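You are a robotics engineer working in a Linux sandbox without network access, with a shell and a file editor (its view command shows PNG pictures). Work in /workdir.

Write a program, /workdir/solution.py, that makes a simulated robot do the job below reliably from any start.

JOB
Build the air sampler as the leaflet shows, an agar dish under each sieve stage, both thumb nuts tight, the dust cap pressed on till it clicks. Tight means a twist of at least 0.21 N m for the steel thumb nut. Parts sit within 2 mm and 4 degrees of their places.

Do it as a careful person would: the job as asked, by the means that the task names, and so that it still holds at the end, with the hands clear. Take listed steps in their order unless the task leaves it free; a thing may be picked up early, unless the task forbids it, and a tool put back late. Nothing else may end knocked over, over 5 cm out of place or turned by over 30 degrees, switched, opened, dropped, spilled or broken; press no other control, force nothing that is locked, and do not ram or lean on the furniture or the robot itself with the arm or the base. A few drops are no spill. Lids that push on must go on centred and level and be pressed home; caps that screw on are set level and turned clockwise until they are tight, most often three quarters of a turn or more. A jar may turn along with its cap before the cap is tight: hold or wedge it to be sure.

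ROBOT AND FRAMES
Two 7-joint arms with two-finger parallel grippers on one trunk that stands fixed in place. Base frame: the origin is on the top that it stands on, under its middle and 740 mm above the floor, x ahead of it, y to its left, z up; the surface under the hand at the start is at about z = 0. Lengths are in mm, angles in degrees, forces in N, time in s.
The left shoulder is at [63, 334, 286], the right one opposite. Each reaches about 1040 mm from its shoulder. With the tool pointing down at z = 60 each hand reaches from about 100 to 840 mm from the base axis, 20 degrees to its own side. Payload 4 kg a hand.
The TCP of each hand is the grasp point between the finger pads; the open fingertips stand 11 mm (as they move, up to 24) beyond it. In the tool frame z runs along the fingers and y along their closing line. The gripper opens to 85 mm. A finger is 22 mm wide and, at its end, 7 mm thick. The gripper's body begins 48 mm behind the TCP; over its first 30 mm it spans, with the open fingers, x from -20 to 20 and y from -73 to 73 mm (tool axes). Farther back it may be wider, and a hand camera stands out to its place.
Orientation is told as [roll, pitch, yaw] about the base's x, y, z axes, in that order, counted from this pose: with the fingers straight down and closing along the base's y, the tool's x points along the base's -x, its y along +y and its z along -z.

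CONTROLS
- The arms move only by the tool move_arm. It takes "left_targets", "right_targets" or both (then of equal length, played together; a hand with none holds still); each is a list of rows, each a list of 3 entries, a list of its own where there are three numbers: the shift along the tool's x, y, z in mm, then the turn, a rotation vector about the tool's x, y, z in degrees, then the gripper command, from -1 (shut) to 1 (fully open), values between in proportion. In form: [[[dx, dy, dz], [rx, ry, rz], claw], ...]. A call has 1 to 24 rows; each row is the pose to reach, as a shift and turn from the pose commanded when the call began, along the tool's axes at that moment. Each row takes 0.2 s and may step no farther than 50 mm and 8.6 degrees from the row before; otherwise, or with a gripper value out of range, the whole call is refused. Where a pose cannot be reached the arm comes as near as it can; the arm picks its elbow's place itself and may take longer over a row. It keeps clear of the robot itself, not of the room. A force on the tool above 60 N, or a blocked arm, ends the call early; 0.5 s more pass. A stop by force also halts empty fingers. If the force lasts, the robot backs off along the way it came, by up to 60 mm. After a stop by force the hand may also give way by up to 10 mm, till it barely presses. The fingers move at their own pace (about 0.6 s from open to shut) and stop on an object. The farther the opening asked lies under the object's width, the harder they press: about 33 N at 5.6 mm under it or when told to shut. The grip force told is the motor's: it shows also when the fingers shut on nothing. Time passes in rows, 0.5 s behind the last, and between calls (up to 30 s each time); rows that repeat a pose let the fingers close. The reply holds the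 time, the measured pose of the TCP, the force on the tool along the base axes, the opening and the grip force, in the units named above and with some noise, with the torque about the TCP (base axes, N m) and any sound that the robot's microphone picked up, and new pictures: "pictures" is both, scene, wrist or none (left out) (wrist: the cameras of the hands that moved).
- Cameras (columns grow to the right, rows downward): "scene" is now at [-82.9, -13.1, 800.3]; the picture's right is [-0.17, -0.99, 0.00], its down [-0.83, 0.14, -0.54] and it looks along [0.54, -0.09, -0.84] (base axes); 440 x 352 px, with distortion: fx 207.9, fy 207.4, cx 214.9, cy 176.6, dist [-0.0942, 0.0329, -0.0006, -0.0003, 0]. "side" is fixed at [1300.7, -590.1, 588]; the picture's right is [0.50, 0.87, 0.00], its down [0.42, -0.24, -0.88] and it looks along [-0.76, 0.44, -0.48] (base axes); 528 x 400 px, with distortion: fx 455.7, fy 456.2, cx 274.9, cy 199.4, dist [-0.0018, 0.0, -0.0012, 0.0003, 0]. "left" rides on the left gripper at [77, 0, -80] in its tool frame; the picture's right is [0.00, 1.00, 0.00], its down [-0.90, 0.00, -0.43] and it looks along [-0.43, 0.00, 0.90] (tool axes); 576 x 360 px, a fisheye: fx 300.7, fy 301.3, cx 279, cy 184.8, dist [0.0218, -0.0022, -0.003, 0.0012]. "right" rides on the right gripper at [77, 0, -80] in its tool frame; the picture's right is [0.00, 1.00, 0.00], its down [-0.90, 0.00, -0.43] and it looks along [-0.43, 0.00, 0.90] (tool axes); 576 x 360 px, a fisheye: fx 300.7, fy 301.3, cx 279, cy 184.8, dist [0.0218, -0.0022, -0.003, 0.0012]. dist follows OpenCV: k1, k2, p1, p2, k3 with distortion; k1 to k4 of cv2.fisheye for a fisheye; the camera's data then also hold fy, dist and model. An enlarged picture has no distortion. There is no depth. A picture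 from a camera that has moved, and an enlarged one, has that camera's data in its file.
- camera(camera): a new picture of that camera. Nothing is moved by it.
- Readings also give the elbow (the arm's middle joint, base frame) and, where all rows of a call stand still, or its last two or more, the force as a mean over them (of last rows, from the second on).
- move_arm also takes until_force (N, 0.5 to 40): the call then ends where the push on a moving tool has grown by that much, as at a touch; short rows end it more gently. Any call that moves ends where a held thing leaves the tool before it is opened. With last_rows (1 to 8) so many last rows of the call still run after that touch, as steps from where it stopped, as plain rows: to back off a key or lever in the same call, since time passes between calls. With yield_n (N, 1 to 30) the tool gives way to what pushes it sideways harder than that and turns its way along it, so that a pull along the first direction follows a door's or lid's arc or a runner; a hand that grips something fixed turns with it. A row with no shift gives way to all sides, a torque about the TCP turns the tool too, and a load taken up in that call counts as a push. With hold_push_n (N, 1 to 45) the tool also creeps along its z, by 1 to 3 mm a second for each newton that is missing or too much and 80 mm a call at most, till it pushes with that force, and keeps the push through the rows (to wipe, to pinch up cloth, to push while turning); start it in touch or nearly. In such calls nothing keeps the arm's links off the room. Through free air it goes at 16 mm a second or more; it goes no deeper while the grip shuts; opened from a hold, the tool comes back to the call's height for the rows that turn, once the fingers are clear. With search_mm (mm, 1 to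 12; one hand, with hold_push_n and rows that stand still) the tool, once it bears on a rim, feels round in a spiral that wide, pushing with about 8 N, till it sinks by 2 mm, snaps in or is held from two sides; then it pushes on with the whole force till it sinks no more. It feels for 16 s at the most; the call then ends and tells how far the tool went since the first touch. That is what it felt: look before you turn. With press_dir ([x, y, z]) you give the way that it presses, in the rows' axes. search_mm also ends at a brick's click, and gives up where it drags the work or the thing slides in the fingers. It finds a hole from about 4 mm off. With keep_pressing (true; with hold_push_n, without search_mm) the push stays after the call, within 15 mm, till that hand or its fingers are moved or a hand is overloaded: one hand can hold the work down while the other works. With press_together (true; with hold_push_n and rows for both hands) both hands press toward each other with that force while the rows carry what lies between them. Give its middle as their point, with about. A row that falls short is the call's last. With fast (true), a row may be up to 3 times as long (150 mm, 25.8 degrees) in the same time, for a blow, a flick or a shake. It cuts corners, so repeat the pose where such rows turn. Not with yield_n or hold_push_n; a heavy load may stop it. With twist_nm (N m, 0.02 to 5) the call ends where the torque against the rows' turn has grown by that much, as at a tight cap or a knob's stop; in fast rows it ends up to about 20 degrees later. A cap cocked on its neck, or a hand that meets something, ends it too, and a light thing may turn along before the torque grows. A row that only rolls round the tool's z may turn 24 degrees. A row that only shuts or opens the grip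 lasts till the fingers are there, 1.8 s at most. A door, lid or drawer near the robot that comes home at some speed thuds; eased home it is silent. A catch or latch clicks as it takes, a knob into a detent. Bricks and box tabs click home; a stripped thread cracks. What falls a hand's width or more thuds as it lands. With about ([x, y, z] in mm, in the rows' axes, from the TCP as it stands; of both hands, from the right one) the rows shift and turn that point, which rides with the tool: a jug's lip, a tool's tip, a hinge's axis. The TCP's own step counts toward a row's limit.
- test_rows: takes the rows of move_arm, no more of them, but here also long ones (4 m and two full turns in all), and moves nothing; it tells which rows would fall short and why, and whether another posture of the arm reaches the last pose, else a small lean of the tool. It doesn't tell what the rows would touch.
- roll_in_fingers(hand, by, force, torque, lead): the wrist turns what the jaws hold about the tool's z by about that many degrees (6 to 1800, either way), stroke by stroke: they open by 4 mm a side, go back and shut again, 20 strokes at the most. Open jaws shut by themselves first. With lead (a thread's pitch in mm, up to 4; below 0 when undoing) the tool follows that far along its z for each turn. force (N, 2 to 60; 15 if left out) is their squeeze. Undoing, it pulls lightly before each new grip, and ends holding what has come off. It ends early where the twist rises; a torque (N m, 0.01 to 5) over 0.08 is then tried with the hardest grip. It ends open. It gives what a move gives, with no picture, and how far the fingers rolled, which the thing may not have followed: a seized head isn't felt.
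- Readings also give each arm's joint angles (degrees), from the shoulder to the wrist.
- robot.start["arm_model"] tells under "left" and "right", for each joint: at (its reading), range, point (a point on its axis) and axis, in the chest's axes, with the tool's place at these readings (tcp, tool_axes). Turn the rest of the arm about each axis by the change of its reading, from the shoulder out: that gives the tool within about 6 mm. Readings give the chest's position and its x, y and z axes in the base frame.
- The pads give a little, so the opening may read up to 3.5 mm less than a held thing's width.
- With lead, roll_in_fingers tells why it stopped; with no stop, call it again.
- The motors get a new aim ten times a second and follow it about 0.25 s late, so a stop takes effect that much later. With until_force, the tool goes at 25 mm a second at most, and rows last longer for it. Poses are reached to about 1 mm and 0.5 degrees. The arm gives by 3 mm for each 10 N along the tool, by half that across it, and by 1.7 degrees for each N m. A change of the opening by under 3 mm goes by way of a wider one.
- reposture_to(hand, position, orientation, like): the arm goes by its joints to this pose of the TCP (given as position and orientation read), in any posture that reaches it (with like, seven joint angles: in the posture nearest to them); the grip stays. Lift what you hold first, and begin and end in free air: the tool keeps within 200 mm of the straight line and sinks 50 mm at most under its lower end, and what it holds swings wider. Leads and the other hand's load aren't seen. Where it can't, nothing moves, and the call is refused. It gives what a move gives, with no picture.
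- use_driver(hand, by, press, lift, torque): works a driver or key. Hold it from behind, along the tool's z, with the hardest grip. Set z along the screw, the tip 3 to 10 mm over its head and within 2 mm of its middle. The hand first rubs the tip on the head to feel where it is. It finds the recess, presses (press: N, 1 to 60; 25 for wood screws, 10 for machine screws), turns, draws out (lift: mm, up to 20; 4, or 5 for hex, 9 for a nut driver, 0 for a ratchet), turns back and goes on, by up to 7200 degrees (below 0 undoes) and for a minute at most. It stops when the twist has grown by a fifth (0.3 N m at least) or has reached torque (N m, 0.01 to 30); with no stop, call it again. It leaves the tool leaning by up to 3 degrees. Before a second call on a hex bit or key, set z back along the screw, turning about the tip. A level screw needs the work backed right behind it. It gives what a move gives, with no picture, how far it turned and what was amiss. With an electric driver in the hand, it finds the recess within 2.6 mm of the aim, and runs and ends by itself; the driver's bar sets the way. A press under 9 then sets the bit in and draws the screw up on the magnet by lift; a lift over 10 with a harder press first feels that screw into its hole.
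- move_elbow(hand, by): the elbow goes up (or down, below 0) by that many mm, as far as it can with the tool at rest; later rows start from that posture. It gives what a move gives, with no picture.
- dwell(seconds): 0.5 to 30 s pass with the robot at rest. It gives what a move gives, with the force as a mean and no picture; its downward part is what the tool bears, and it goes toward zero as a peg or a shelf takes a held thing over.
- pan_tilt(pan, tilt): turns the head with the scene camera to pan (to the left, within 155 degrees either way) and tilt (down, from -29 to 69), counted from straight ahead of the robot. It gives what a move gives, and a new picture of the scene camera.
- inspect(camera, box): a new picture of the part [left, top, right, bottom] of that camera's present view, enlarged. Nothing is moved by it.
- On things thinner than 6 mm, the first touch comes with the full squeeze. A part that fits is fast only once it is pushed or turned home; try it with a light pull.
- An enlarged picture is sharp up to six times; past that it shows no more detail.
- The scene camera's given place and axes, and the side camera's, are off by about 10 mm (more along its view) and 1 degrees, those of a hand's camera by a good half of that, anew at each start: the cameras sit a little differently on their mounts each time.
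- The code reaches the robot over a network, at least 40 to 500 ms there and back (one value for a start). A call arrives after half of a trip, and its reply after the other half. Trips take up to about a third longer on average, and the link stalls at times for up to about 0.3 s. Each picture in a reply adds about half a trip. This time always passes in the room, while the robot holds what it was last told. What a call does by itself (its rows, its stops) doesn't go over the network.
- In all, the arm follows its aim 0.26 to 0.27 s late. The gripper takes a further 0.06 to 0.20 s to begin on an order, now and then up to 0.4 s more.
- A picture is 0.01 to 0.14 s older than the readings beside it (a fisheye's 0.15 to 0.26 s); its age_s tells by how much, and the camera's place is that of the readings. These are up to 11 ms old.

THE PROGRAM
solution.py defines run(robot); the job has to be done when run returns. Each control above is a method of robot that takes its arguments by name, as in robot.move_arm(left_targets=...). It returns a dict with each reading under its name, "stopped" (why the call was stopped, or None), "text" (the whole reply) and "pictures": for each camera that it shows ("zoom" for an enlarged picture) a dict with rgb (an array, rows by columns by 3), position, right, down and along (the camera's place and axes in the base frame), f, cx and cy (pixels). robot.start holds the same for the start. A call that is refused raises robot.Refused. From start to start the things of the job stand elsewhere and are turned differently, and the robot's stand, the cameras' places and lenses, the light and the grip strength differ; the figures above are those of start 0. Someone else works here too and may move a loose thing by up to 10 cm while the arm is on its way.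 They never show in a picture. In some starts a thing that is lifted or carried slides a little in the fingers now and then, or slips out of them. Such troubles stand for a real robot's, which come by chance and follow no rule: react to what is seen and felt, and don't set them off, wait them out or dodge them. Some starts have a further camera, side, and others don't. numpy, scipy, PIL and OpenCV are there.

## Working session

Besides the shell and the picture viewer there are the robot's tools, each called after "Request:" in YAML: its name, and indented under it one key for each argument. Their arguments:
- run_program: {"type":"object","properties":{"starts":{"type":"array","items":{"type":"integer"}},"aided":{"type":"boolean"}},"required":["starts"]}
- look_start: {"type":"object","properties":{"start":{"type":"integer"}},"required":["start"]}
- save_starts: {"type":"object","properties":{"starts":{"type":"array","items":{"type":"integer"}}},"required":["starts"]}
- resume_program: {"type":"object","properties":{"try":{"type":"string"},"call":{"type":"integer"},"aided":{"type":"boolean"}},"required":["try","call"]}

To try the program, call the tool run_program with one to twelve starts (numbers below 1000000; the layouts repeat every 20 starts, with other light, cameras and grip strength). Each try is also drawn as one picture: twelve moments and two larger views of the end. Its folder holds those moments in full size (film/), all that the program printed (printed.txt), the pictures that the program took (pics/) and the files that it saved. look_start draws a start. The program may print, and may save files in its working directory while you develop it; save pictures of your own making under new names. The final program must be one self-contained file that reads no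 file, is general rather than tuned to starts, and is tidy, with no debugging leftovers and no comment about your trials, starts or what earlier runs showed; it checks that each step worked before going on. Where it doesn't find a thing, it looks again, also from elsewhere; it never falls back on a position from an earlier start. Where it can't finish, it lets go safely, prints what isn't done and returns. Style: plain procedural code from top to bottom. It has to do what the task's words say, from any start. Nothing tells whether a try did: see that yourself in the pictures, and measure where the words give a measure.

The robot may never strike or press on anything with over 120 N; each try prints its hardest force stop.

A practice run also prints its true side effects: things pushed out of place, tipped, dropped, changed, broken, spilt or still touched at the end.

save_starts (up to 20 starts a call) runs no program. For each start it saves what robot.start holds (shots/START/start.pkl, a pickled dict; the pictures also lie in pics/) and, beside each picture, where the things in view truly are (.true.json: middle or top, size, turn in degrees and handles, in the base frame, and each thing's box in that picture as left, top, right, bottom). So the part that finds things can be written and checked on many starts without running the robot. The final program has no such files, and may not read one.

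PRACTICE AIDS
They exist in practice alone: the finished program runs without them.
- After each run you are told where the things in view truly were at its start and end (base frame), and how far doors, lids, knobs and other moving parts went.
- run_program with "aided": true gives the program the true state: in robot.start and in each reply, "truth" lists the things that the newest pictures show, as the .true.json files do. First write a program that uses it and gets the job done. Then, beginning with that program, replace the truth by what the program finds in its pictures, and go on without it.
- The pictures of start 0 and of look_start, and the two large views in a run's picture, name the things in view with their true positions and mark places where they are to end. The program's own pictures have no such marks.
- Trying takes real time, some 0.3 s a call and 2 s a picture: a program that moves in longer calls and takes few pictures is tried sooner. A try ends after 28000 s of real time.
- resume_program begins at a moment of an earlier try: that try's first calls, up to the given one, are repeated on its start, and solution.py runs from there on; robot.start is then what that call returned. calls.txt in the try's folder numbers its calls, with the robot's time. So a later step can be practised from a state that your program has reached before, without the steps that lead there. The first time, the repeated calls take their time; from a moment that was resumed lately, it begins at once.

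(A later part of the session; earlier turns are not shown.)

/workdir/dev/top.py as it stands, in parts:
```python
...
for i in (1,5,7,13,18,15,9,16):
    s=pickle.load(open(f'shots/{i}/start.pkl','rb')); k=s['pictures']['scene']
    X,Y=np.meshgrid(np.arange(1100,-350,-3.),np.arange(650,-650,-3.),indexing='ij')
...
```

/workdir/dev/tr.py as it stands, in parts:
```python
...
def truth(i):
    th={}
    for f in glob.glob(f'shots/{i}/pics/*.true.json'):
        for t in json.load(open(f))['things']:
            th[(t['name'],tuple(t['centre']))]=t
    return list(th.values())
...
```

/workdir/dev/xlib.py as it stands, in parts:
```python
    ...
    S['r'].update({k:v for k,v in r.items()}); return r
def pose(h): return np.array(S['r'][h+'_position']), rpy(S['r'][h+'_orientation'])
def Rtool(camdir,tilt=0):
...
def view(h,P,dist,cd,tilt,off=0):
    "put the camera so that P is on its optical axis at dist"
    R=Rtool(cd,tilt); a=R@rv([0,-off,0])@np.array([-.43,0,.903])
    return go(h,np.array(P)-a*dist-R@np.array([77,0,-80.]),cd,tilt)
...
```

Request:
run_program:
  starts: [18]
  aided: true

```text
start 18: the program ran to its end; ended at 66 s after 40 calls; force stops 0; side effects: none; picture: runs/006_start18/film.png
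truly, at the start (base frame, mm): agar dish middle [392.0, -40.0, 7.0], turned 143.0 degrees; blue sieve stage middle [362.0, -338.0, 13.0], turned -25.0 degrees; agar dish middle [358.0, 360.0, 7.0], turned -73.0 degrees; green sieve stage middle [78.0, -151.0, 13.0], turned 51.0 degrees; agar dish middle [308.0, 211.0, 7.0], turned 169.0 degrees; yellow sieve stage middle [233.0, -279.0, 13.0], turned -112.0 degrees; agar dish middle [323.0, 72.0, 7.0], turned -31.0 degrees; orange sieve stage middle [242.0, 87.0, 13.0], turned 158.0 degrees; agar dish middle [170.0, 390.0, 7.0], turned 112.0 degrees; red sieve stage middle [353.0, -234.0, 13.0], turned 20.0 degrees; inlet cone middle [271.0, -93.0, 28.0], turned 58.0 degrees; black yoke middle [126.0, 135.0, 5.0], turned 114.0 degrees; steel thumb nut middle [119.0, -4.0, 8.0], turned 1.0 degrees; steel thumb nut middle [5.0, 192.0, 8.0], turned 50.0 degrees; white dust cap middle [365.0, 160.0, 8.0], turned -115.0 degrees
truly, at the end (base frame, mm): agar dish middle [392.0, -40.0, 7.0], turned 143.0 degrees; blue sieve stage middle [362.0, -338.0, 13.0], turned -25.0 degrees; agar dish middle [358.0, 360.0, 7.0], turned -73.0 degrees; green sieve stage middle [78.0, -151.0, 13.0], turned 51.0 degrees; agar dish middle [308.0, 211.0, 7.0], turned 169.0 degrees; yellow sieve stage middle [233.0, -279.0, 13.0], turned -112.0 degrees; agar dish middle [323.0, 72.0, 7.0], turned -31.0 degrees; orange sieve stage middle [242.0, 87.0, 13.0], turned 158.0 degrees; agar dish middle [170.0, 390.0, 7.0], turned 112.0 degrees; red sieve stage middle [353.0, -234.0, 13.0], turned 20.0 degrees; inlet cone middle [271.0, -93.0, 28.0], turned 58.0 degrees; black yoke middle [126.0, 135.0, 5.0], turned 114.0 degrees; steel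 thumb nut middle [119.0, -4.0, 8.0], turned 1.0 degrees; steel thumb nut middle [5.0, 192.0, 8.0], turned 50.0 degrees; white dust cap middle [365.0, 160.0, 8.0], turned -115.0 degrees; sampler leaflet middle [-206.0, -99.0, 133.0], turned 93.0 degrees
like [15. -0.  0. 86.  0. 94. -5.]
like [  0.   8.   0. 108.   0.  65.   0.]
rep [ 0.2 -0.2  0.2] [ 0.  -0.1 -0. ]
[0, 0, 0] [ 0.2 -0.1  0.4] [-0.1 -0.2  0.1]
[0, 0, 0] [0.2 0.  0.4] [-0.1 -0.1  0.1]
[0, 0, -10] [ 0.3 -0.1 -0.2] [-0.1 -0.1  0.1]
[0, 0, -10] [ 0.4  0.  -0.7] [-0.1 -0.1  0.1]
[0, 0, -10] [-0.5  0.  -0.2] [-0.1 -0.1  0.1]
[0, 0, -30] [ 0.2  0.  -0.2] [-0.1 -0.1  0.1]
[0.3, 0, 0] [-0.3  0.  -0.1] [-0.1 -0.2  0.1]
[0.3, 0, 0] [ 0.5 -0.2 -0.2] [-0.1 -0.1  0.1]
[0.3, 0, 0] [ 0.2 -0.2 -0.1] [-0.1 -0.2  0.1]
[0.3, 0, 0] [-0.1 -0.2 -0.1] [-0.1 -0.1  0.1]
[-0.3, 0, 0] [ 0.2 -0.2 -0.1] [-0.1 -0.1  0.1]
[-0.3, 0, 0] [ 0.5 -0.2 -0.1] [-0.1 -0.1  0.1]
[-0.3, 0, 0] [ 0.8 -0.2 -0.1] [-0.1 -0.1  0.1]
[-0.3, 0, 0] [ 1.1 -0.2 -0.1] [-0.1 -0.1  0.1]
[0, 0.3, 0] [-0.1 -0.4  0. ] [-0.1 -0.2  0.1]
[0, 0.3, 0] [ 0.1  0.5 -0.2] [-0.1 -0.1  0.1]
[0, 0.3, 0] [ 0.1  0.1 -0.2] [-0.1 -0.1  0.1]
[0, -0.3, 0] [ 0.1  0.3 -0.2] [-0.1 -0.1  0.1]
[0, -0.3, 0] [ 0.1  0.6 -0.2] [-0.1 -0.1  0.1]
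[0, -0.3, 0] [ 0.1 -0.3 -0.2] [-0.1 -0.1 -0. ]
[0, 0, -5] [0.4 0.  0.1] [-0.1 -0.2  0.1]
[0, 0, -5] [ 0.3 -0.1 -0.1] [-0.1 -0.1  0.1]
[0, 0, 20] [ 0.2 -0.2  0.2] [-0.1 -0.2  0.1]
[0, 0, -20] [-0.1  0.  -0.4] [-0.1 -0.1  0.1]
[0, 0, 20] [-0.1  0.  -0.8] [-0.1 -0.2  0.1]
[0, 0, -20] [-0.6 -0.9 -0.2] [-0.1 -0.1 -0. ]
like [  0.  13.   0. 116.  -0.  51.   0.]
1.2000000000000028
rep [-0.1  0.2  0. ] [-0.1 -0.2  0.1]
 right 56.2 [59.7, -129.9, 300.9] [-0.1, 24.9, -120.0] F [0.3, -0.8, 0.2] T [-0.01, -0.01, -0.01] w 85.3 0.2 q [3.9, -56.3, -22.6, 131.3, -34.6, 82.6, 38.2]
 right 61.5 [161.1, 0.7, 300.4] [0.4, 24.6, -90.4] F [-0.6, -0.1, -0.7] T [-0.02, -0.01, 0.03] w 85.3 0.1 q [13.4, -11.5, -40.3, 120.4, -27.5, 50.6, 49.4]
[60, 0, 300] every row is in reach
[119, -4, 30] every row is in reach
[100, -4, 130] every row is in reach
```

```bash
cd /workdir; cat > dev/rect.py <<'E'
import pickle,cv2,numpy as np
def project(k,P):
    v=(P-k['position'])@np.array([k['right'],k['down'],k['along']]).T
    z=np.maximum(v[...,2],1e-3); x,y=v[...,0]/z,v[...,1]/z; d=k.get('dist')
    if d is None: s=1
    elif k['model']=='fisheye':
        r=np.hypot(x,y)+1e-9; t=np.arctan(r); s=t*(1+d[0]*t**2+d[1]*t**4+d[2]*t**6+d[3]*t**8)/r
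    else:
        r2=x*x+y*y; s=1+d[0]*r2+d[1]*r2*r2
    return np.stack([k['cx']+k['f']*x*s,k['cy']+k.get('fy',k['f'])*y*s],-1)
def rect(k,o,ea,eb,ar,br,s,step=20,gam=.6):
    a,b=np.meshgrid(np.arange(ar[0],ar[1],1/s),np.arange(br[1],br[0],-1/s))
    u=project(k,np.array(o)+a[...,None]*np.array(ea)+b[...,None]*np.array(eb)).astype('f')
    im=cv2.remap(np.ascontiguousarray(k['rgb'][:,:,::-1]),u[...,0],u[...,1],cv2.INTER_CUBIC); im=(255*(im/255.)**gam).astype('u1'); ov=im.copy()
    for v in range(-1200,1200,step):
        X=int((v-ar[0])*s); cv2.line(ov,(X,0),(X,im.shape[0]),(255,0,255),1); Y=int((br[1]-v)*s); cv2.line(ov,(0,Y),(im.shape[1],Y),(255,0,255),1)
        if v%(2*step)==0: cv2.putText(im,str(v),(X+1,10),0,0.33,(0,0,255)); cv2.putText(im,str(v),(0,Y-1),0,0.33,(0,0,255))
    return cv2.addWeighted(im,.75,ov,.25,0)
E
python3 - <<'E'
import sys; sys.path.insert(0,'dev')
from rect import *
L=pickle.load(open('runs/006_start18/log.pkl','rb')); k5=[l for l in pickle.load(open('runs/005_start18/log.pkl','rb')) if l['tag']=='side'][0]['pic']
k0=[l for l in pickle.load(open('runs/005_start0/log.pkl','rb')) if l['tag']=='side'][0]['pic']
print(L[1]['pic']['position'])
a=[rect(k5,[0,0,0],[1,0,0],[0,0,1],(-130,130),(-20,220),1.6),rect(k0,[0,0,0],[0,1,0],[0,0,1],(-130,130),(-20,220),1.6),rect(L[1]['pic'],[0,0,100],[1,0,0],[0,1,0],(-130,130),(-120,120),1.6),rect(pickle.load(open('shots/18/start.pkl','rb'))['pictures']['side'],[0,0,0],[1,0,0],[0,0,1],(-200,200),(0,768),.5,50)]
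cv2.imwrite('dev/a.png',np.hstack([i[:384] for i in a]))
E
```

```text
[ 77.7 -98.6 405.7]
```

View /workdir/dev/a.png

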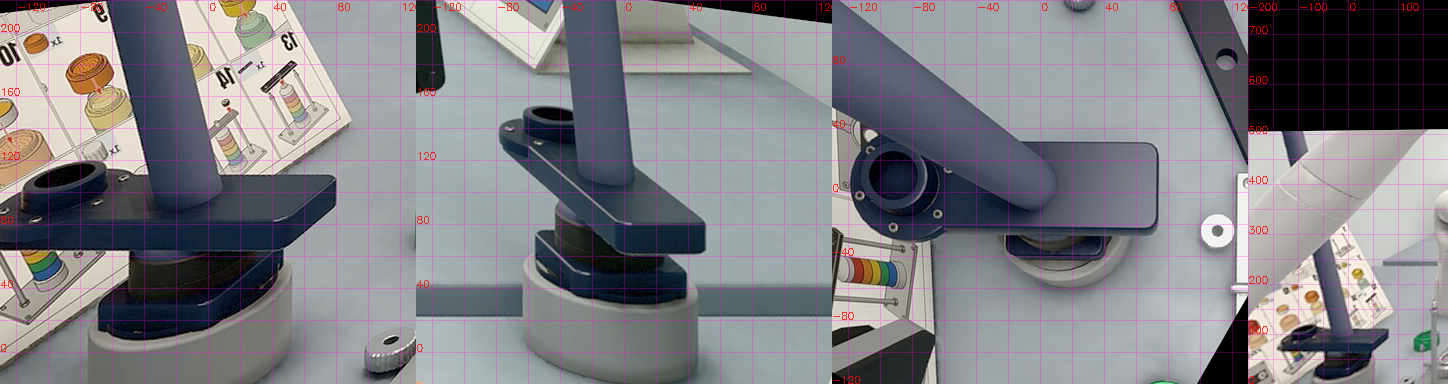

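```bash
cd /workdir; rm -f dev/a.png; python3 - <<'E'
import sys,json; sys.path.insert(0,'dev')
from rect import *; from tr import truth
def sheet(k,c,yaw,s,step=1000,pad=10):
    a=np.radians(yaw); e=np.array([np.cos(a),np.sin(a),0]); b=np.array([-np.sin(a),np.cos(a),0]); up=b*np.cos(np.radians(63))+[0,0,np.sin(np.radians(63))]
    return rect(k,np.array([c[0],c[1],0])-b*96,e,up,(-210-pad,210+pad),(-pad,297+pad),s,step,1)
ims=[]
for i in range(20):
    k=pickle.load(open(f'shots/{i}/start.pkl','rb'))['pictures']['side']
    t=[t for t in truth(i) if 'leaflet' in t['name']]
    if t: c,y=t[0]['centre'],t[0]['yaw']
    else: c,y={1:([-215,20],75),7:([-205,15],90),13:([-230,-200],105),18:([-206,-99],93)}[i]
    im=sheet(k,c,y,.45); cv2.putText(im,str(i),(150,15),0,.5,(0,0,255),2); ims.append(im)
M=np.vstack([np.hstack(ims[j*4:j*4+4]) for j in range(5)])
k=json.load(open('runs/002_start0/pics/001_zoom.json')); k={a:np.array(b) for a,b in k.items()}; k['rgb']=cv2.imread('runs/002_start0/pics/001_zoom.png')[:,:,::-1]
big=sheet(k,[405,120],13,1.7,20,40); big=np.vstack([big,np.zeros((M.shape[0]-big.shape[0],big.shape[1],3),'u1')])
cv2.imwrite('dev/a.png',np.hstack([M,big]))
E
```

```text
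(no output)
```

View /workdir/dev/a.png

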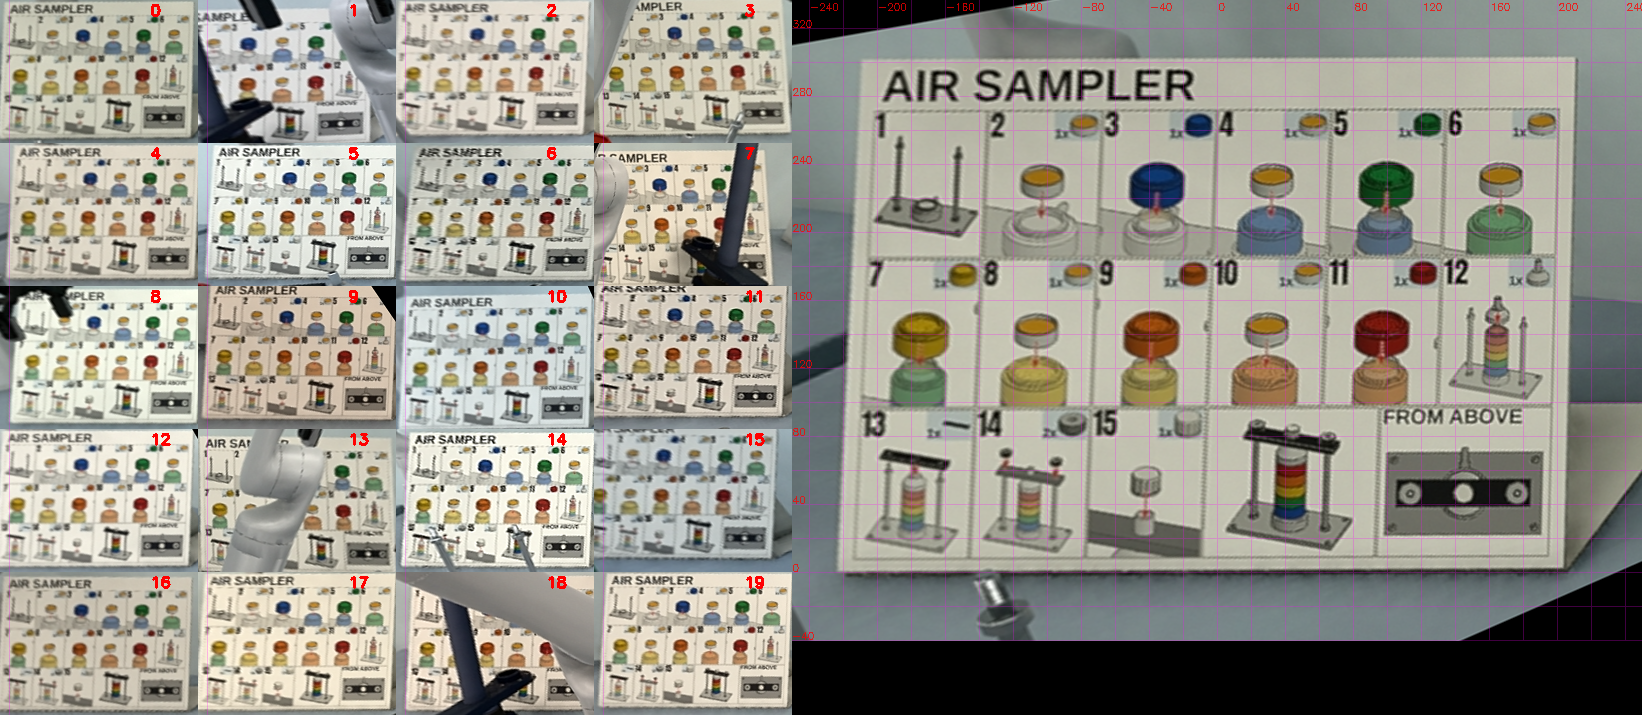

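```bash
mkdir -p /workdir/dev/src; cd /workdir/dev/src; cat > 10_head.py <<'E'
"""Builds the air sampler: dishes and sieve stages, inlet cone, yoke, thumb nuts, dust cap.

Lengths are in mm and angles in degrees. A pose of a hand is [x, y, z, heading, lean]: the TCP,
the compass direction of the hand's camera, and how far the fingers lean out in that direction.
A place of a thing is [x, y, z, yaw, tip_x, tip_y]: the middle of its underside, its turn about
the vertical, and how far it is tipped about the base's x and y.
"""
from types import SimpleNamespace

import cv2
import numpy as np
from scipy.ndimage import map_coordinates
from scipy.optimize import least_squares
from scipy.spatial import Delaunay
from scipy.spatial.transform import Rotation

HANDS = ("left", "right")
SIDE = {"left": 1, "right": -1}
SHOULDER = {"left": np.array([60.0, 330.0, 286.0]), "right": np.array([60.0, -330.0, 286.0])}
UPPER_ARM, FOREARM, WRIST_TO_TCP = 420.8, 314.3, 309.4
TOOL_DOWN = np.diag([-1.0, 1.0, -1.0])
CAMERA_IN_TOOL = np.array([77.0, 0.0, -80.0])
CAMERA_PITCH = 25.5
UP = np.array([0.0, 0.0, 1.0, 0.0, 0.0])

# The steps of the leaflet, from the base upward.
COLOURS = ("blue", "green", "yellow", "orange", "red")
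STEPS = [name for colour in COLOURS for name in ("dish", colour)] + ["cone", "yoke", "nut", "nut", "cap"]

# The sampler's base: its plate, the seat of the first stage, and the two tie rods.
PLATE_HALF, PLATE_TOP = (95.0, 50.0), 8.0
SEAT_Z, SPIGOT, STAGE_PITCH = 30.0, 5.0, 21.0
ROD_OFFSET, COLLAR_Z, STUD_Z = 65.0, 165.0, 184.0

# Per kind of part: outer radius, height, width between the pads, height of the fingertips above
# its underside when it is fitted, and half of its straight length.
KINDS = {
    "dish": SimpleNamespace(radius=17.5, height=13.0, width=35.0, grip=6.5, half_length=0.0),
    "stage": SimpleNamespace(radius=27.0, height=26.0, width=54.0, grip=4.0, half_length=0.0),
    "cone": SimpleNamespace(radius=27.0, height=56.0, width=16.0, grip=33.0, half_length=0.0),
    "yoke": SimpleNamespace(radius=17.0, height=10.0, width=34.0, grip=1.8, half_length=82.0),
    "nut": SimpleNamespace(radius=14.0, height=15.0, width=28.0, grip=3.0, half_length=0.0),
    "cap": SimpleNamespace(radius=12.0, height=16.0, width=23.5, grip=3.0, half_length=0.0),
}

S = SimpleNamespace()


class Setback(Exception):
    """A step went wrong in a way that allows another attempt."""


class Lost(Setback):
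    """The held part has left the fingers."""


E
cat > 20_geom.py <<'E'
# ---------------------------------------------------------------- geometry and arm model

def wrap(angle):
    return (np.asarray(angle) + 180.0) % 360.0 - 180.0


def compass(angle):
    """Level unit vectors in the given directions."""
    angle = np.radians(angle)
    return np.stack([np.cos(angle), np.sin(angle), np.zeros_like(angle)], -1)


def bearing(vector):
    return np.degrees(np.arctan2(vector[..., 1], vector[..., 0]))


def rotation(vector):
    return Rotation.from_rotvec(vector, degrees=True).as_matrix()


def place_at(x, y, z=0.0, yaw=0.0):
    return np.array([x, y, z, yaw, 0.0, 0.0])


def place_axes(place):
    return rotation([place[4], place[5], 0.0]) @ rotation([0.0, 0.0, place[3]])


def tool_axes(pose):
    """The tool's x, y and z as columns, for one pose or for many."""
    out, lean = compass(pose[..., 3]), np.radians(pose[..., 4:5])
    x = out * np.cos(lean) + UP[:3] * np.sin(lean)
    z = out * np.sin(lean) - UP[:3] * np.cos(lean)
    return np.stack([x, np.cross(z, x), z], -1)


def fingertip(opening):
    """How far the fingertips stand beyond the TCP: they swing forward as they close."""
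    return np.sqrt(57.5 ** 2 - (opening / 2 - 5.5) ** 2) - 33.0


def posture(hand, poses):
    """The elbow-up posture for each pose, and whether it keeps away from the arm's limits."""
    axes = tool_axes(poses)
    x, z = axes[..., 0], axes[..., 2]
    reach = poses[..., :3] - WRIST_TO_TCP * z - SHOULDER[hand]
    radius, span = np.hypot(reach[..., 0], reach[..., 1]), np.linalg.norm(reach, axis=-1)
    bend = np.arccos(np.clip((span ** 2 - UPPER_ARM ** 2 - FOREARM ** 2) / (2 * UPPER_ARM * FOREARM), -1, 1))
    lift = np.arctan2(radius, reach[..., 2]) - np.arctan2(FOREARM * np.sin(bend), UPPER_ARM + FOREARM * np.cos(bend))
    swing = bearing(reach)
    out, across = compass(swing), compass(swing + 90)
    forearm = out * np.sin(lift + bend)[..., None] + UP[:3] * np.cos(lift + bend)[..., None]
    under = np.cross(across, forearm)
    z_under, z_across = (z * under).sum(-1), (z * across).sum(-1)
    sign = np.where(z_under < 0, -1.0, 1.0)
    roll = np.arctan2(sign * z_across, sign * z_under)
    flex = sign * np.degrees(np.arccos(np.clip((z * forearm).sum(-1), -1, 1)))
    hinge = across * np.cos(roll)[..., None] - under * np.sin(roll)[..., None]
    twist = np.degrees(np.arctan2((x * hinge).sum(-1), (x * np.cross(z, hinge)).sum(-1)))
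    in_plane = np.abs(z_across) < 0.2
    turned = np.abs(np.where(in_plane, wrap(poses[..., 3] - swing), twist))
    good = (radius > 110) & (span > 258) & (span < 727) & (np.abs(flex) < 110) & (turned < 155)
    good &= (in_plane | (z_under > 0.12)) & (np.abs(swing) < 150)
    mirror = -SIDE[hand]
    joints = np.stack([mirror * swing, np.degrees(lift), 0 * swing, np.degrees(bend),
                       -mirror * np.degrees(roll), flex, mirror * twist], -1)
    elbow = SHOULDER[hand] + UPPER_ARM * (out * np.sin(lift)[..., None] + UP[:3] * np.cos(lift)[..., None])
    return SimpleNamespace(good=good, joints=joints, elbow=elbow, wrist=reach + SHOULDER[hand], span=span, turned=turned)


def to_polar(hand, pose):
    """A pose as the wrist's radius and swing about the shoulder, height, relative heading and lean."""
    reach = pose[:3] - WRIST_TO_TCP * tool_axes(pose)[:, 2] - SHOULDER[hand]
    swing = bearing(reach)
    return np.array([np.hypot(reach[0], reach[1]), swing, pose[2], wrap(pose[3] - swing), pose[4]])


def from_polar(hand, polar):
    heading, lean = polar[..., 1] + polar[..., 3], polar[..., 4]
    flat = (SHOULDER[hand] + polar[..., :1] * compass(polar[..., 1])
            + WRIST_TO_TCP * np.sin(np.radians(lean))[..., None] * compass(heading))
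    return np.stack([flat[..., 0], flat[..., 1], polar[..., 2], heading, lean], -1)


# ---------------------------------------------------------------- obstacles

def lattice(low, high, step=12.0):
    """Spheres of radius 0 that fill a box."""
    ticks = [np.linspace(a, b, int(np.ceil(abs(b - a) / step)) + 1) for a, b in zip(low, high)]
    return np.stack(np.meshgrid(*ticks, [0.0]), -1).reshape(-1, 4)


def hand_spheres(opening):
    """The hand as spheres [x, y, z, radius] in the tool frame."""
    half, tip = opening / 2, fingertip(opening)
    finger = [lattice((-11, half, tip), (11, half + 7, tip)),
              lattice((-11, half, tip - 30), (11, half + 14, tip - 6))]
    for share in np.linspace(0, 1, 5):
        z, outer = (1 - share) * (tip - 39) - share * 92, (1 - share) * (half + 31) + share * 68
        finger += [lattice((-15, outer, z), (15, outer, z), 15), lattice((-20, outer - 30, z), (20, outer - 15, z), 20)]
    finger = np.vstack(finger)
    wrist = [[0, 0, -110, 40], [0, 0, -135, 41]] + [[0, 0, z, 48] for z in np.linspace(-170, -WRIST_TO_TCP, 5)]
    return np.vstack([finger, finger * [1, -1, 1, 1], wrist,
                      lattice((-20, -22, -48), (20, 22, -48), 15),
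                      lattice((-54, -15, -120), (-34, 15, -80), 20),
                      lattice((60, -14, -120), (98, 14, -80), 20),
                      lattice((36, -46, -165), (78, 46, -143), 22)])


def load_spheres(held):
    """The held part's underside as spheres in the tool frame."""
    kind = KINDS[held.part.kind]
    if kind.half_length:
        rim = lattice((-kind.half_length, -kind.radius, 0), (kind.half_length, kind.radius, 0))[:, :3]
    else:
        rim = np.vstack([kind.radius * compass(np.arange(0, 360, 22.5)), [[0, 0, 0]]])
    return np.c_[held.origin + rim @ held.axes.T, np.zeros(len(rim))]


def column(centre, radius, top, bottom=-50.0):
    """An upright obstacle: x, y, yaw, half length, half width, rounding, bottom, top."""
    return [centre[0], centre[1], 0.0, 0.0, 0.0, radius, bottom, top]


def block(centre, yaw, half_length, half_width, top, bottom=-50.0):
    return [centre[0], centre[1], yaw, half_length, half_width, 0.0, bottom, top]


def rod_places():
    return [S.base[:3] + sign * ROD_OFFSET * compass(S.base[3]) for sign in (1, -1)]


def part_obstacles(part):
    kind, place = KINDS[part.kind], part.place
    if kind.half_length:
        return [block(place, place[3], kind.half_length, kind.radius, place[2] + kind.height)]
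    if part.kind == "cone":
        return [column(place, radius, place[2] + top) for radius, top in ((27, 20), (21, 30), (8, 56))]
    return [column(place, kind.radius, place[2] + kind.height)]


def outer_side_open(hand):
    """The leaflet has its back to the wall; the arm on that side must not swing outward."""
    return S.leaflet is not None and SIDE[hand] * compass(S.leaflet[3] + 90)[1] < 0.5


def obstacles(hand, skip=()):
    """All that is known to stand in this hand's way, but for the parts to skip."""
    found = [column((0, 0), 54, 48), block((-27, 0), 0, 95, 28, 102), column((-85, 0), 80, 900, 720)]
    found += [column((-10 - 0.13 * (z - 50), 0), 28, z + 100, z) for z in range(100, 800, 100)]
    for other in HANDS:
        found += [column(SHOULDER[other], 49, 200), column(SHOULDER[other], 75, 345, 200)]
        if not outer_side_open(other):
            found.append(block((0, SIDE[other] * 900), 0, 2000, 495, 2000))
        if other != hand:
            pose, arm = S.aim[other], posture(other, S.aim[other])
            found.append(column(pose, 100, pose[2] + 350, pose[2] - 30))
            links = np.vstack([np.linspace(SHOULDER[other], arm.elbow, 6), np.linspace(arm.elbow, arm.wrist, 5)])
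            found += [column(point, 65, point[2] + 65, point[2] - 65) for point in links]
    if S.leaflet is None or S.base is None:
        return np.array(found + [block((0, 0), 0, 2000, 2000, 280)])
    back = compass(S.leaflet[3] + 90)
    for depth in range(0, 135, 15):
        found.append(block(S.leaflet[:3] + back * (depth + 200) / 2, S.leaflet[3], 220, (210 - depth) / 2, 2 * depth + 30))
    found += [block(S.base, S.base[3], *PLATE_HALF, PLATE_TOP + 3), column(S.base, 32, SEAT_Z),
              column(S.base, 23, SEAT_Z + SPIGOT), block(S.base, S.base[3], 6, 56, 24)]
    for rod in rod_places():
        found += [column(rod, 8, COLLAR_Z), column(rod, 4, STUD_Z)]
    for part in S.parts:
        if part.place is not None and not any(part is other for other in skip):
            found += part_obstacles(part)
    return np.array(found)


def distances(points, things):
    """Signed distances of points (rows) from obstacles (columns)."""
    things = things.astype(np.float32)
    points = points.astype(np.float32)
    cos, sin = np.cos(np.radians(things[:, 2])), np.sin(np.radians(things[:, 2]))
    dx, dy, z = points[:, :1] - things[:, 0], points[:, 1:2] - things[:, 1], points[:, 2:3]
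    along = np.maximum(np.abs(dx * cos + dy * sin) - things[:, 3], 0)
    across = np.maximum(np.abs(dy * cos - dx * sin) - things[:, 4], 0)
    level = np.sqrt(along ** 2 + across ** 2) - things[:, 5]
    upright = np.maximum(z - things[:, 7], things[:, 6] - z)
    return np.maximum(level, upright)


def clearance(hand, poses, opening, things, held=None):
    """For each pose, the least gap (up to 40 mm) between the arm with its load and the obstacles."""
    spheres = hand_spheres(opening)
    if held is not None:
        spheres = np.vstack([spheres, load_spheres(held)])
    arm = posture(hand, poses)
    shares = np.linspace(0.15, 0.75, 4)[:, None]
    radii = np.r_[spheres[:, 3], np.full(len(shares), 55.0)]
    behind_fingers = np.r_[spheres[:, 2] < -45, np.ones(len(shares), bool)]
    gaps = np.empty(len(poses))
    for i, (pose, axes) in enumerate(zip(poses, tool_axes(poses))):
        points = np.vstack([pose[:3] + spheres[:, :3] @ axes.T, arm.wrist[i] + shares * (arm.elbow[i] - arm.wrist[i])])
        near = things[distances(np.vstack([pose[:3] - 70 * axes[:, 2], arm.wrist[i], points[-2]]), things).min(0) < 175]
        gap = (distances(points, near) - radii[:, None]).min() if len(near) else 40.0
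        gaps[i] = min(40.0, gap, (points[:, 2] - radii)[behind_fingers].min())
    return gaps


E
cat > 30_move.py <<'E'
# ---------------------------------------------------------------- moving

def note(reply):
    S.reading.update({key: value for key, value in reply.items() if key != "pictures"})
    return reply


def measured(hand):
    """The TCP and the tool's axes as last read."""
    turn = Rotation.from_euler("xyz", S.reading[hand + "_orientation"], degrees=True)
    return np.array(S.reading[hand + "_position"], float), turn.as_matrix() @ TOOL_DOWN


def measured_pose(hand):
    position, axes = measured(hand)
    heading = bearing(axes[:, 1]) + 90
    lean = np.degrees(np.arctan2(axes[:, 2] @ compass(heading), -axes[2, 2]))
    return np.r_[position, heading, lean]


def take_aim_from_reading(hand):
    """After a stop the commanded pose is unknown: the measured one stands in for it."""
    S.aim[hand] = measured_pose(hand)
    S.aim_axes[hand] = measured(hand)[1]


def check_hold(hand, reply):
    held = S.held[hand]
    if held is not None and reply[hand + "_gripper_width"] < KINDS[held.part.kind].width - 5:
        raise Lost(f"the {held.part.name} has slipped out of the fingers")


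def follow(hand, poses, opening=None, **options):
    """Plays the poses as rows. Gives the last reply; a stop leaves the remaining rows out."""
    if opening is not None:
        S.opening[hand] = float(np.clip(opening, 0, 85))
    poses, claw = list(poses), S.opening[hand] / 42.5 - 1
    while True:
        rows, origin, axes = [], S.aim[hand][:3], S.aim_axes[hand]
        while poses and len(rows) < 24:
            turn = Rotation.from_matrix(axes.T @ tool_axes(poses[0])).as_rotvec(degrees=True)
            if np.linalg.norm(turn) > 160:
                break
            S.aim[hand] = np.array(poses.pop(0))
            rows.append([(axes.T @ (S.aim[hand][:3] - origin)).tolist(), turn.tolist(), claw])
        S.aim_axes[hand] = tool_axes(S.aim[hand])
        reply = note(S.robot.move_arm(**{hand + "_targets": rows}, **options))
        if reply["stopped"]:
            take_aim_from_reading(hand)
        check_hold(hand, reply)
        if reply["stopped"] or not poses:
            return reply


def paced(curve, speed=45.0):
    """Rows along a finely sampled curve of poses, easing in and out."""
    steps = np.diff(curve, axis=0)
    effort = np.maximum(np.linalg.norm(steps[:, :3], axis=1) / speed, np.hypot(steps[:, 3], steps[:, 4]) / 7.8)
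    length = np.r_[0, np.cumsum(effort + 1e-9)]
    pace = np.ones(int(np.ceil(length[-1])) + 1)
    pace[[0, -1]] = 0.5
    marks = np.cumsum(pace) / pace.sum() * length[-1]
    return np.stack([np.interp(marks, length, values) for values in curve.T], -1)


def line(start, end, speed=45.0):
    end = np.r_[end[:3], start[3] + wrap(end[3] - start[3]), end[4]]
    return paced(np.linspace(start, end, 2), speed)


def glide(hand, pose, opening=None, speed=45.0, rest=1):
    """Straight to a pose through free air, and to rest there."""
    reply = follow(hand, list(line(S.aim[hand], pose, speed)) + [pose] * rest, opening)
    if reply["stopped"]:
        raise Setback(f"the {hand} arm was stopped: {reply['stopped']}")


def feel_along(hand, pose, force, speed=5.0):
    """Straight to a pose, ending early at a touch. Tells whether it touched."""
    return bool(follow(hand, line(S.aim[hand], pose, speed), until_force=force)["stopped"])


def set_fingers(hand, opening):
    return follow(hand, [S.aim[hand]] * 2, opening)


def routes(hand, goal):
    """Ways to the goal that rise, swing about the shoulder and sink; the short, low ones first."""
    start, end = to_polar(hand, S.aim[hand]), to_polar(hand, goal)
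    floor = max(start[2], end[2])
    heights = [floor] + [z for z in (110, 150, 200, 240, 280, 330, 390) if z > floor + 15]
    options = []
    for height in heights:
        first, last = np.r_[start[:2], height, start[3:]], np.r_[end[:2], height, end[3:]]
        vias = [[], [np.r_[first[:3], last[3:]]], [np.r_[last[:3], first[3:]]],
                [np.r_[first[:3], 0, first[4]], np.r_[last[:3], 0, last[4]]]]
        for radius in (170, 270, 420, 560):
            vias.append([np.r_[radius, (first[1:] + last[1:]) / 2]])
            for heading in (first[3], last[3], 0.0):
                vias.append([np.r_[radius, first[1:3], heading, first[4]], np.r_[radius, last[1:3], heading, last[4]]])
        for via in vias:
            corners = [start, first, *via, last, end]
            legs = [paced(from_polar(hand, np.linspace(a, b, 16)))
                    for a, b in zip(corners, corners[1:]) if np.abs(a - b).max() > 1e-6]
            path = np.vstack(legs + [goal])
            options.append((len(path) + 0.04 * height, path))
    return [path for _, path in sorted(options, key=lambda option: option[0])]


def plan_route(hand, goal, opening, skip=()):
    things, held = obstacles(hand, skip), S.held[hand]
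    ends = np.array([S.aim[hand], goal])
    end_gaps = clearance(hand, ends, opening, things, held)
    for path in routes(hand, goal):
        from_ends = np.linalg.norm(path[:, None, :2] - ends[:, :2], axis=2)
        turned = np.abs(wrap(path[:, None, 3] - ends[:, 3]))
        wanted = np.minimum(22.0, (end_gaps - 3 + 0.1 * from_ends + 0.2 * turned).min(1))
        if not (posture(hand, path).good | (from_ends[:, 0] + turned[:, 0] < 20)).all():
            continue
        between = (path[1:] + path[:-1]) / 2
        between[:, 3] = path[:-1, 3] + wrap(np.diff(path[:, 3])) / 2
        checks = [(path[::3], wanted[::3]), (path, wanted), (between, np.minimum(wanted[1:], wanted[:-1]))]
        if all((clearance(hand, poses, opening, things, held) >= least).all() for poses, least in checks):
            return path
    return None


def reposture(hand, pose):
    """Goes to a pose by the joints, with the elbow up."""
    orientation = Rotation.from_matrix(tool_axes(pose) @ TOOL_DOWN).as_euler("xyz", degrees=True)
    reply = note(S.robot.reposture_to(hand=hand, position=pose[:3].tolist(), orientation=orientation.tolist(),
                                      like=posture(hand, pose).joints.tolist()))
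    S.aim[hand], S.aim_axes[hand] = np.array(pose), tool_axes(pose)
    if reply["stopped"]:
        take_aim_from_reading(hand)
        raise Setback(f"the {hand} arm was stopped: {reply['stopped']}")


def travel(hand, goal, opening=None, skip=()):
    """Takes the hand to a pose round all that is known to be in the way."""
    if opening is None:
        opening = S.opening[hand]
    held = S.held[hand]
    width = KINDS[held.part.kind].width if held else max(opening, S.opening[hand])
    path = plan_route(hand, goal, width, skip)
    if path is None:
        raise Setback(f"no clear way for the {hand} hand")
    reply = follow(hand, list(path) + [goal], opening)
    if reply["stopped"]:
        raise Setback(f"the {hand} arm was stopped: {reply['stopped']}")
    if np.linalg.norm(measured(hand)[0] - goal[:3]) > 6:
        take_aim_from_reading(hand)
        raise Setback(f"the {hand} hand fell short of its goal")


def rest_pose(hand):
    swing = SIDE[hand] * (50.0 if outer_side_open(hand) else -14.0)
    return from_polar(hand, np.array([290.0, swing, 420.0, 0.0, 0.0]))


def park(hand):
    if np.linalg.norm(S.aim[hand][:3] - rest_pose(hand)[:3]) > 5:
        travel(hand, rest_pose(hand))


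def viewpoints(hand, target, ranges, leans=(-15, 0, 12, 25, 40, 55)):
    """Poses that have the target near the middle of the hand camera's picture."""
    grid = np.stack(np.meshgrid(np.arange(0.0, 360, 15), leans, ranges), -1).reshape(-1, 3)
    poses = np.c_[np.zeros((len(grid), 3)), grid[:, :2]]
    slant = np.radians(grid[:, 1:2] - CAMERA_PITCH + 4)
    sight = compass(grid[:, 0]) * np.sin(slant) - UP[:3] * np.cos(slant)
    poses[:, :3] = target[:3] - grid[:, 2:] * sight - tool_axes(poses) @ CAMERA_IN_TOOL
    keep = posture(hand, poses).good
    return poses[keep], np.degrees(np.abs(slant[keep, 0])), grid[keep, 2]


def go_and_view(hand, target, ranges, wish=None):
    """Moves to a clear viewpoint of the target, steep and near by unless a wish says otherwise."""
    poses, slants, spans = viewpoints(hand, target, ranges)
    if not len(poses):
        return False
    here = to_polar(hand, S.aim[hand])
    turns = np.array([abs(to_polar(hand, pose)[3] - here[3]) for pose in poses])
    costs = slants + 0.08 * spans + 0.1 * turns + 0.03 * np.linalg.norm(poses[:, :3] - S.aim[hand][:3], axis=1)
    if wish is not None:
        costs = wish(poses, spans)
    things, tries = obstacles(hand), 0
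    for pose in poses[np.argsort(costs)]:
        if clearance(hand, pose[None], 85.0, things)[0] < 24:
            continue
        try:
            travel(hand, pose, 85.0)
            return True
        except Setback:
            tries += 1
            if tries == 4:
                break
    return False


E
cat > 40_see.py <<'E'
# ---------------------------------------------------------------- pictures

def zoom(hand, target, radius):
    """An enlarged picture of what lies within the radius round the target, or None if out of view."""
    lens = S.robot.start["pictures"][hand]
    position, axes = measured(hand)
    ray = (target[:3] - position - axes @ CAMERA_IN_TOOL) @ axes @ rotation([0, -CAMERA_PITCH, 0])
    off_axis = np.arctan2(np.hypot(ray[0], ray[1]), ray[2])
    towards = np.array([ray[1], -ray[0]]) / max(np.hypot(ray[0], ray[1]), 1e-6)
    middle = np.array([lens["cx"], lens["cy"]]) + lens["f"] * off_axis * towards
    half = max(36.0, 0.9 * lens["f"] * np.arctan(radius / np.linalg.norm(ray)))
    size = np.array(lens["rgb"].shape[1::-1])
    low, high = np.clip(middle - half, 0, size), np.clip(middle + half, 0, size)
    if (high - low).min() < 24:
        return None
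    reply = S.robot.inspect(camera=hand, box=[int(value) for value in (*low, *high)])
    picture = reply["pictures"]["zoom"]
    left, _, right = np.linalg.svd(np.array([picture["right"], picture["down"], picture["along"]], float).T)
    return SimpleNamespace(hand=hand, rgb=np.asarray(picture["rgb"]), position=np.array(picture["position"], float),
                           axes=left @ right, f=picture["f"], middle=np.array([picture["cx"], picture["cy"]]))


E
cat > 90_run.py <<'E'
def begin(robot):
    S.robot, S.reading = robot, dict(robot.start)
    S.aim, S.aim_axes, S.opening = {}, {}, {hand: 85.0 for hand in HANDS}
    S.held = {hand: None for hand in HANDS}
    S.mount = {hand: np.zeros(7) for hand in HANDS}
    S.base, S.leaflet, S.parts = None, None, []
    for hand in HANDS:
        take_aim_from_reading(hand)
    for hand in HANDS:
        reposture(hand, rest_pose(hand))


E
cat > ../t_survey.py <<'E'
import pickle,time
def run(robot):
    begin(robot); V=[]
    for hand in HANDS:
        s=SIDE[hand]
        for x,y in ((-50,150),(250,150),(550,150),(850,150),(850,450),(550,450),(250,450),(-50,450)):
            T=np.array([x,s*y,0.]); t=time.process_time()
            ok=go_and_view(hand,T,(480,600,720))
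            print(hand,T,ok,S.aim[hand].round(),S.reading['time_s'],S.reading[hand+'_joint angles'],round(time.process_time()-t,1),(measured(hand)[0]-S.aim[hand][:3]).round(1))
            if ok:
                v=zoom(hand,T,240); v.target=T; V.append(v)
        park(hand)
    pickle.dump(V,open('views.pkl','wb'))
    print('done',S.reading['time_s'],' '*1500)
E
cat > ../build.sh <<'E'
#!/bin/bash
cd /workdir; cat dev/src/*.py > dev/sol.py; cat dev/sol.py ${1:+dev/$1} > solution.py; python3 -m py_compile solution.py && wc -l solution.py
E
chmod +x ../build.sh; ../build.sh t_survey.py
cat > /workdir/dev/fake.py <<'E'
"a kinematic stand-in for the robot, to test planning offline"
import sys,pickle,numpy as np
from scipy.spatial.transform import Rotation as Rot
R0=np.diag([-1.,1,-1])
class Fake:
    class Refused(Exception): pass
    def __init__(s,i):
        s.start=pickle.load(open(f'/workdir/shots/{i}/start.pkl','rb')); s.r={k:v for k,v in s.start.items() if k!='pictures'}
        s.P={h:(np.array(s.r[h+'_position']),Rot.from_euler('xyz',s.r[h+'_orientation'],degrees=True).as_matrix()@R0) for h in('left','right')}; s.calls=0
    def out(s):
        s.calls+=1
        for h,(p,R) in s.P.items(): s.r[h+'_position']=list(p); s.r[h+'_orientation']=list(Rot.from_matrix(R@R0).as_euler('xyz',degrees=True))
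        return dict(s.r,stopped=None)
    def reposture_to(s,hand,position,orientation,like):
        s.P[hand]=(np.array(position),Rot.from_euler('xyz',orientation,degrees=True).as_matrix()@R0); return s.out()
    def move_arm(s,left_targets=None,right_targets=None,**k):
        h='left' if left_targets else 'right'; rows=left_targets or right_targets; p,R=s.P[h]; assert 1<=len(rows)<=24
        a,b=np.zeros(3),np.zeros(3)
        for d,w,c in rows:
            assert np.linalg.norm(np.array(d)-a)<=50,(d,a); assert (Rot.from_rotvec(b,degrees=True).inv()*Rot.from_rotvec(w,degrees=True)).magnitude()<=np.radians(8.6),(w,b); assert -1<=c<=1; a,b=np.array(d),np.array(w)
        s.P[h]=(p+R@a,R@Rot.from_rotvec(b,degrees=True).as_matrix()); s.r['time_s']+=.2*len(rows)+.7; s.r[h+'_gripper_width']=(c+1)*42.5+7; return s.out()
    def inspect(s,camera,box): return dict(pictures=dict(zoom=dict(s.start['pictures'][camera])))
E
cd /workdir/dev; mkdir -p tmp; cd tmp; python3 -c "
import sys; sys.path[:0]=['/workdir','/workdir/dev']
import solution,fake
solution.run(fake.Fake(0))" | cut -c1-100
```

```text
509 solution.py
left [-50. 150.   0.] True [ 13. 133. 374. 165.  25.] 7.4 [34.9, 9.8, -3.5, 77.9, 0.6, 92.3, 141.8] 
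left [250. 150.   0.] True [296. 196. 374. 225.  25.] 10.3 [34.9, 9.8, -3.5, 77.9, 0.6, 92.3, 141.8]
left [550. 150.   0.] True [517. 207. 374. 300.  25.] 13.600000000000001 [34.9, 9.8, -3.5, 77.9, 0.6
left [850. 150.   0.] True [793. 183. 374. 330.  25.] 16.3 [34.9, 9.8, -3.5, 77.9, 0.6, 92.3, 141.8]
left [850. 450.   0.] True [770. 312. 344.  60.  40.] 20.400000000000002 [34.9, 9.8, -3.5, 77.9, 0.6
left [550. 450.   0.] True [470. 312. 344.  60.  40.] 23.1 [34.9, 9.8, -3.5, 77.9, 0.6, 92.3, 141.8]
left [250. 450.   0.] True [330. 312. 344. 120.  40.] 26.0 [34.9, 9.8, -3.5, 77.9, 0.6, 92.3, 141.8]
left [-50. 450.   0.] False [330. 312. 344. 120.  40.] 26.0 [34.9, 9.8, -3.5, 77.9, 0.6, 92.3, 141.8Traceback (most recent call last):
  File "<string>", line 4, in <module>
    solution.run(fake.Fake(0))
    ~~~~~~~~~~~~^^^^^^^^^^^^^^
  File "/workdir/solution.py", line 507, in run
    park(hand)
    ~~~~^^^^^^
  File "/workdir/solution.py", line 424, in park
    travel(hand, rest_pose(hand))
    ~~~~~~^^^^^^^^^^^^^^^^^^^^^^^
  File "/workdir/solution.py", line 408, in travel
    raise Setback(f"no clear way for the {hand} hand")
solution.Setback: no clear way for the left hand
```

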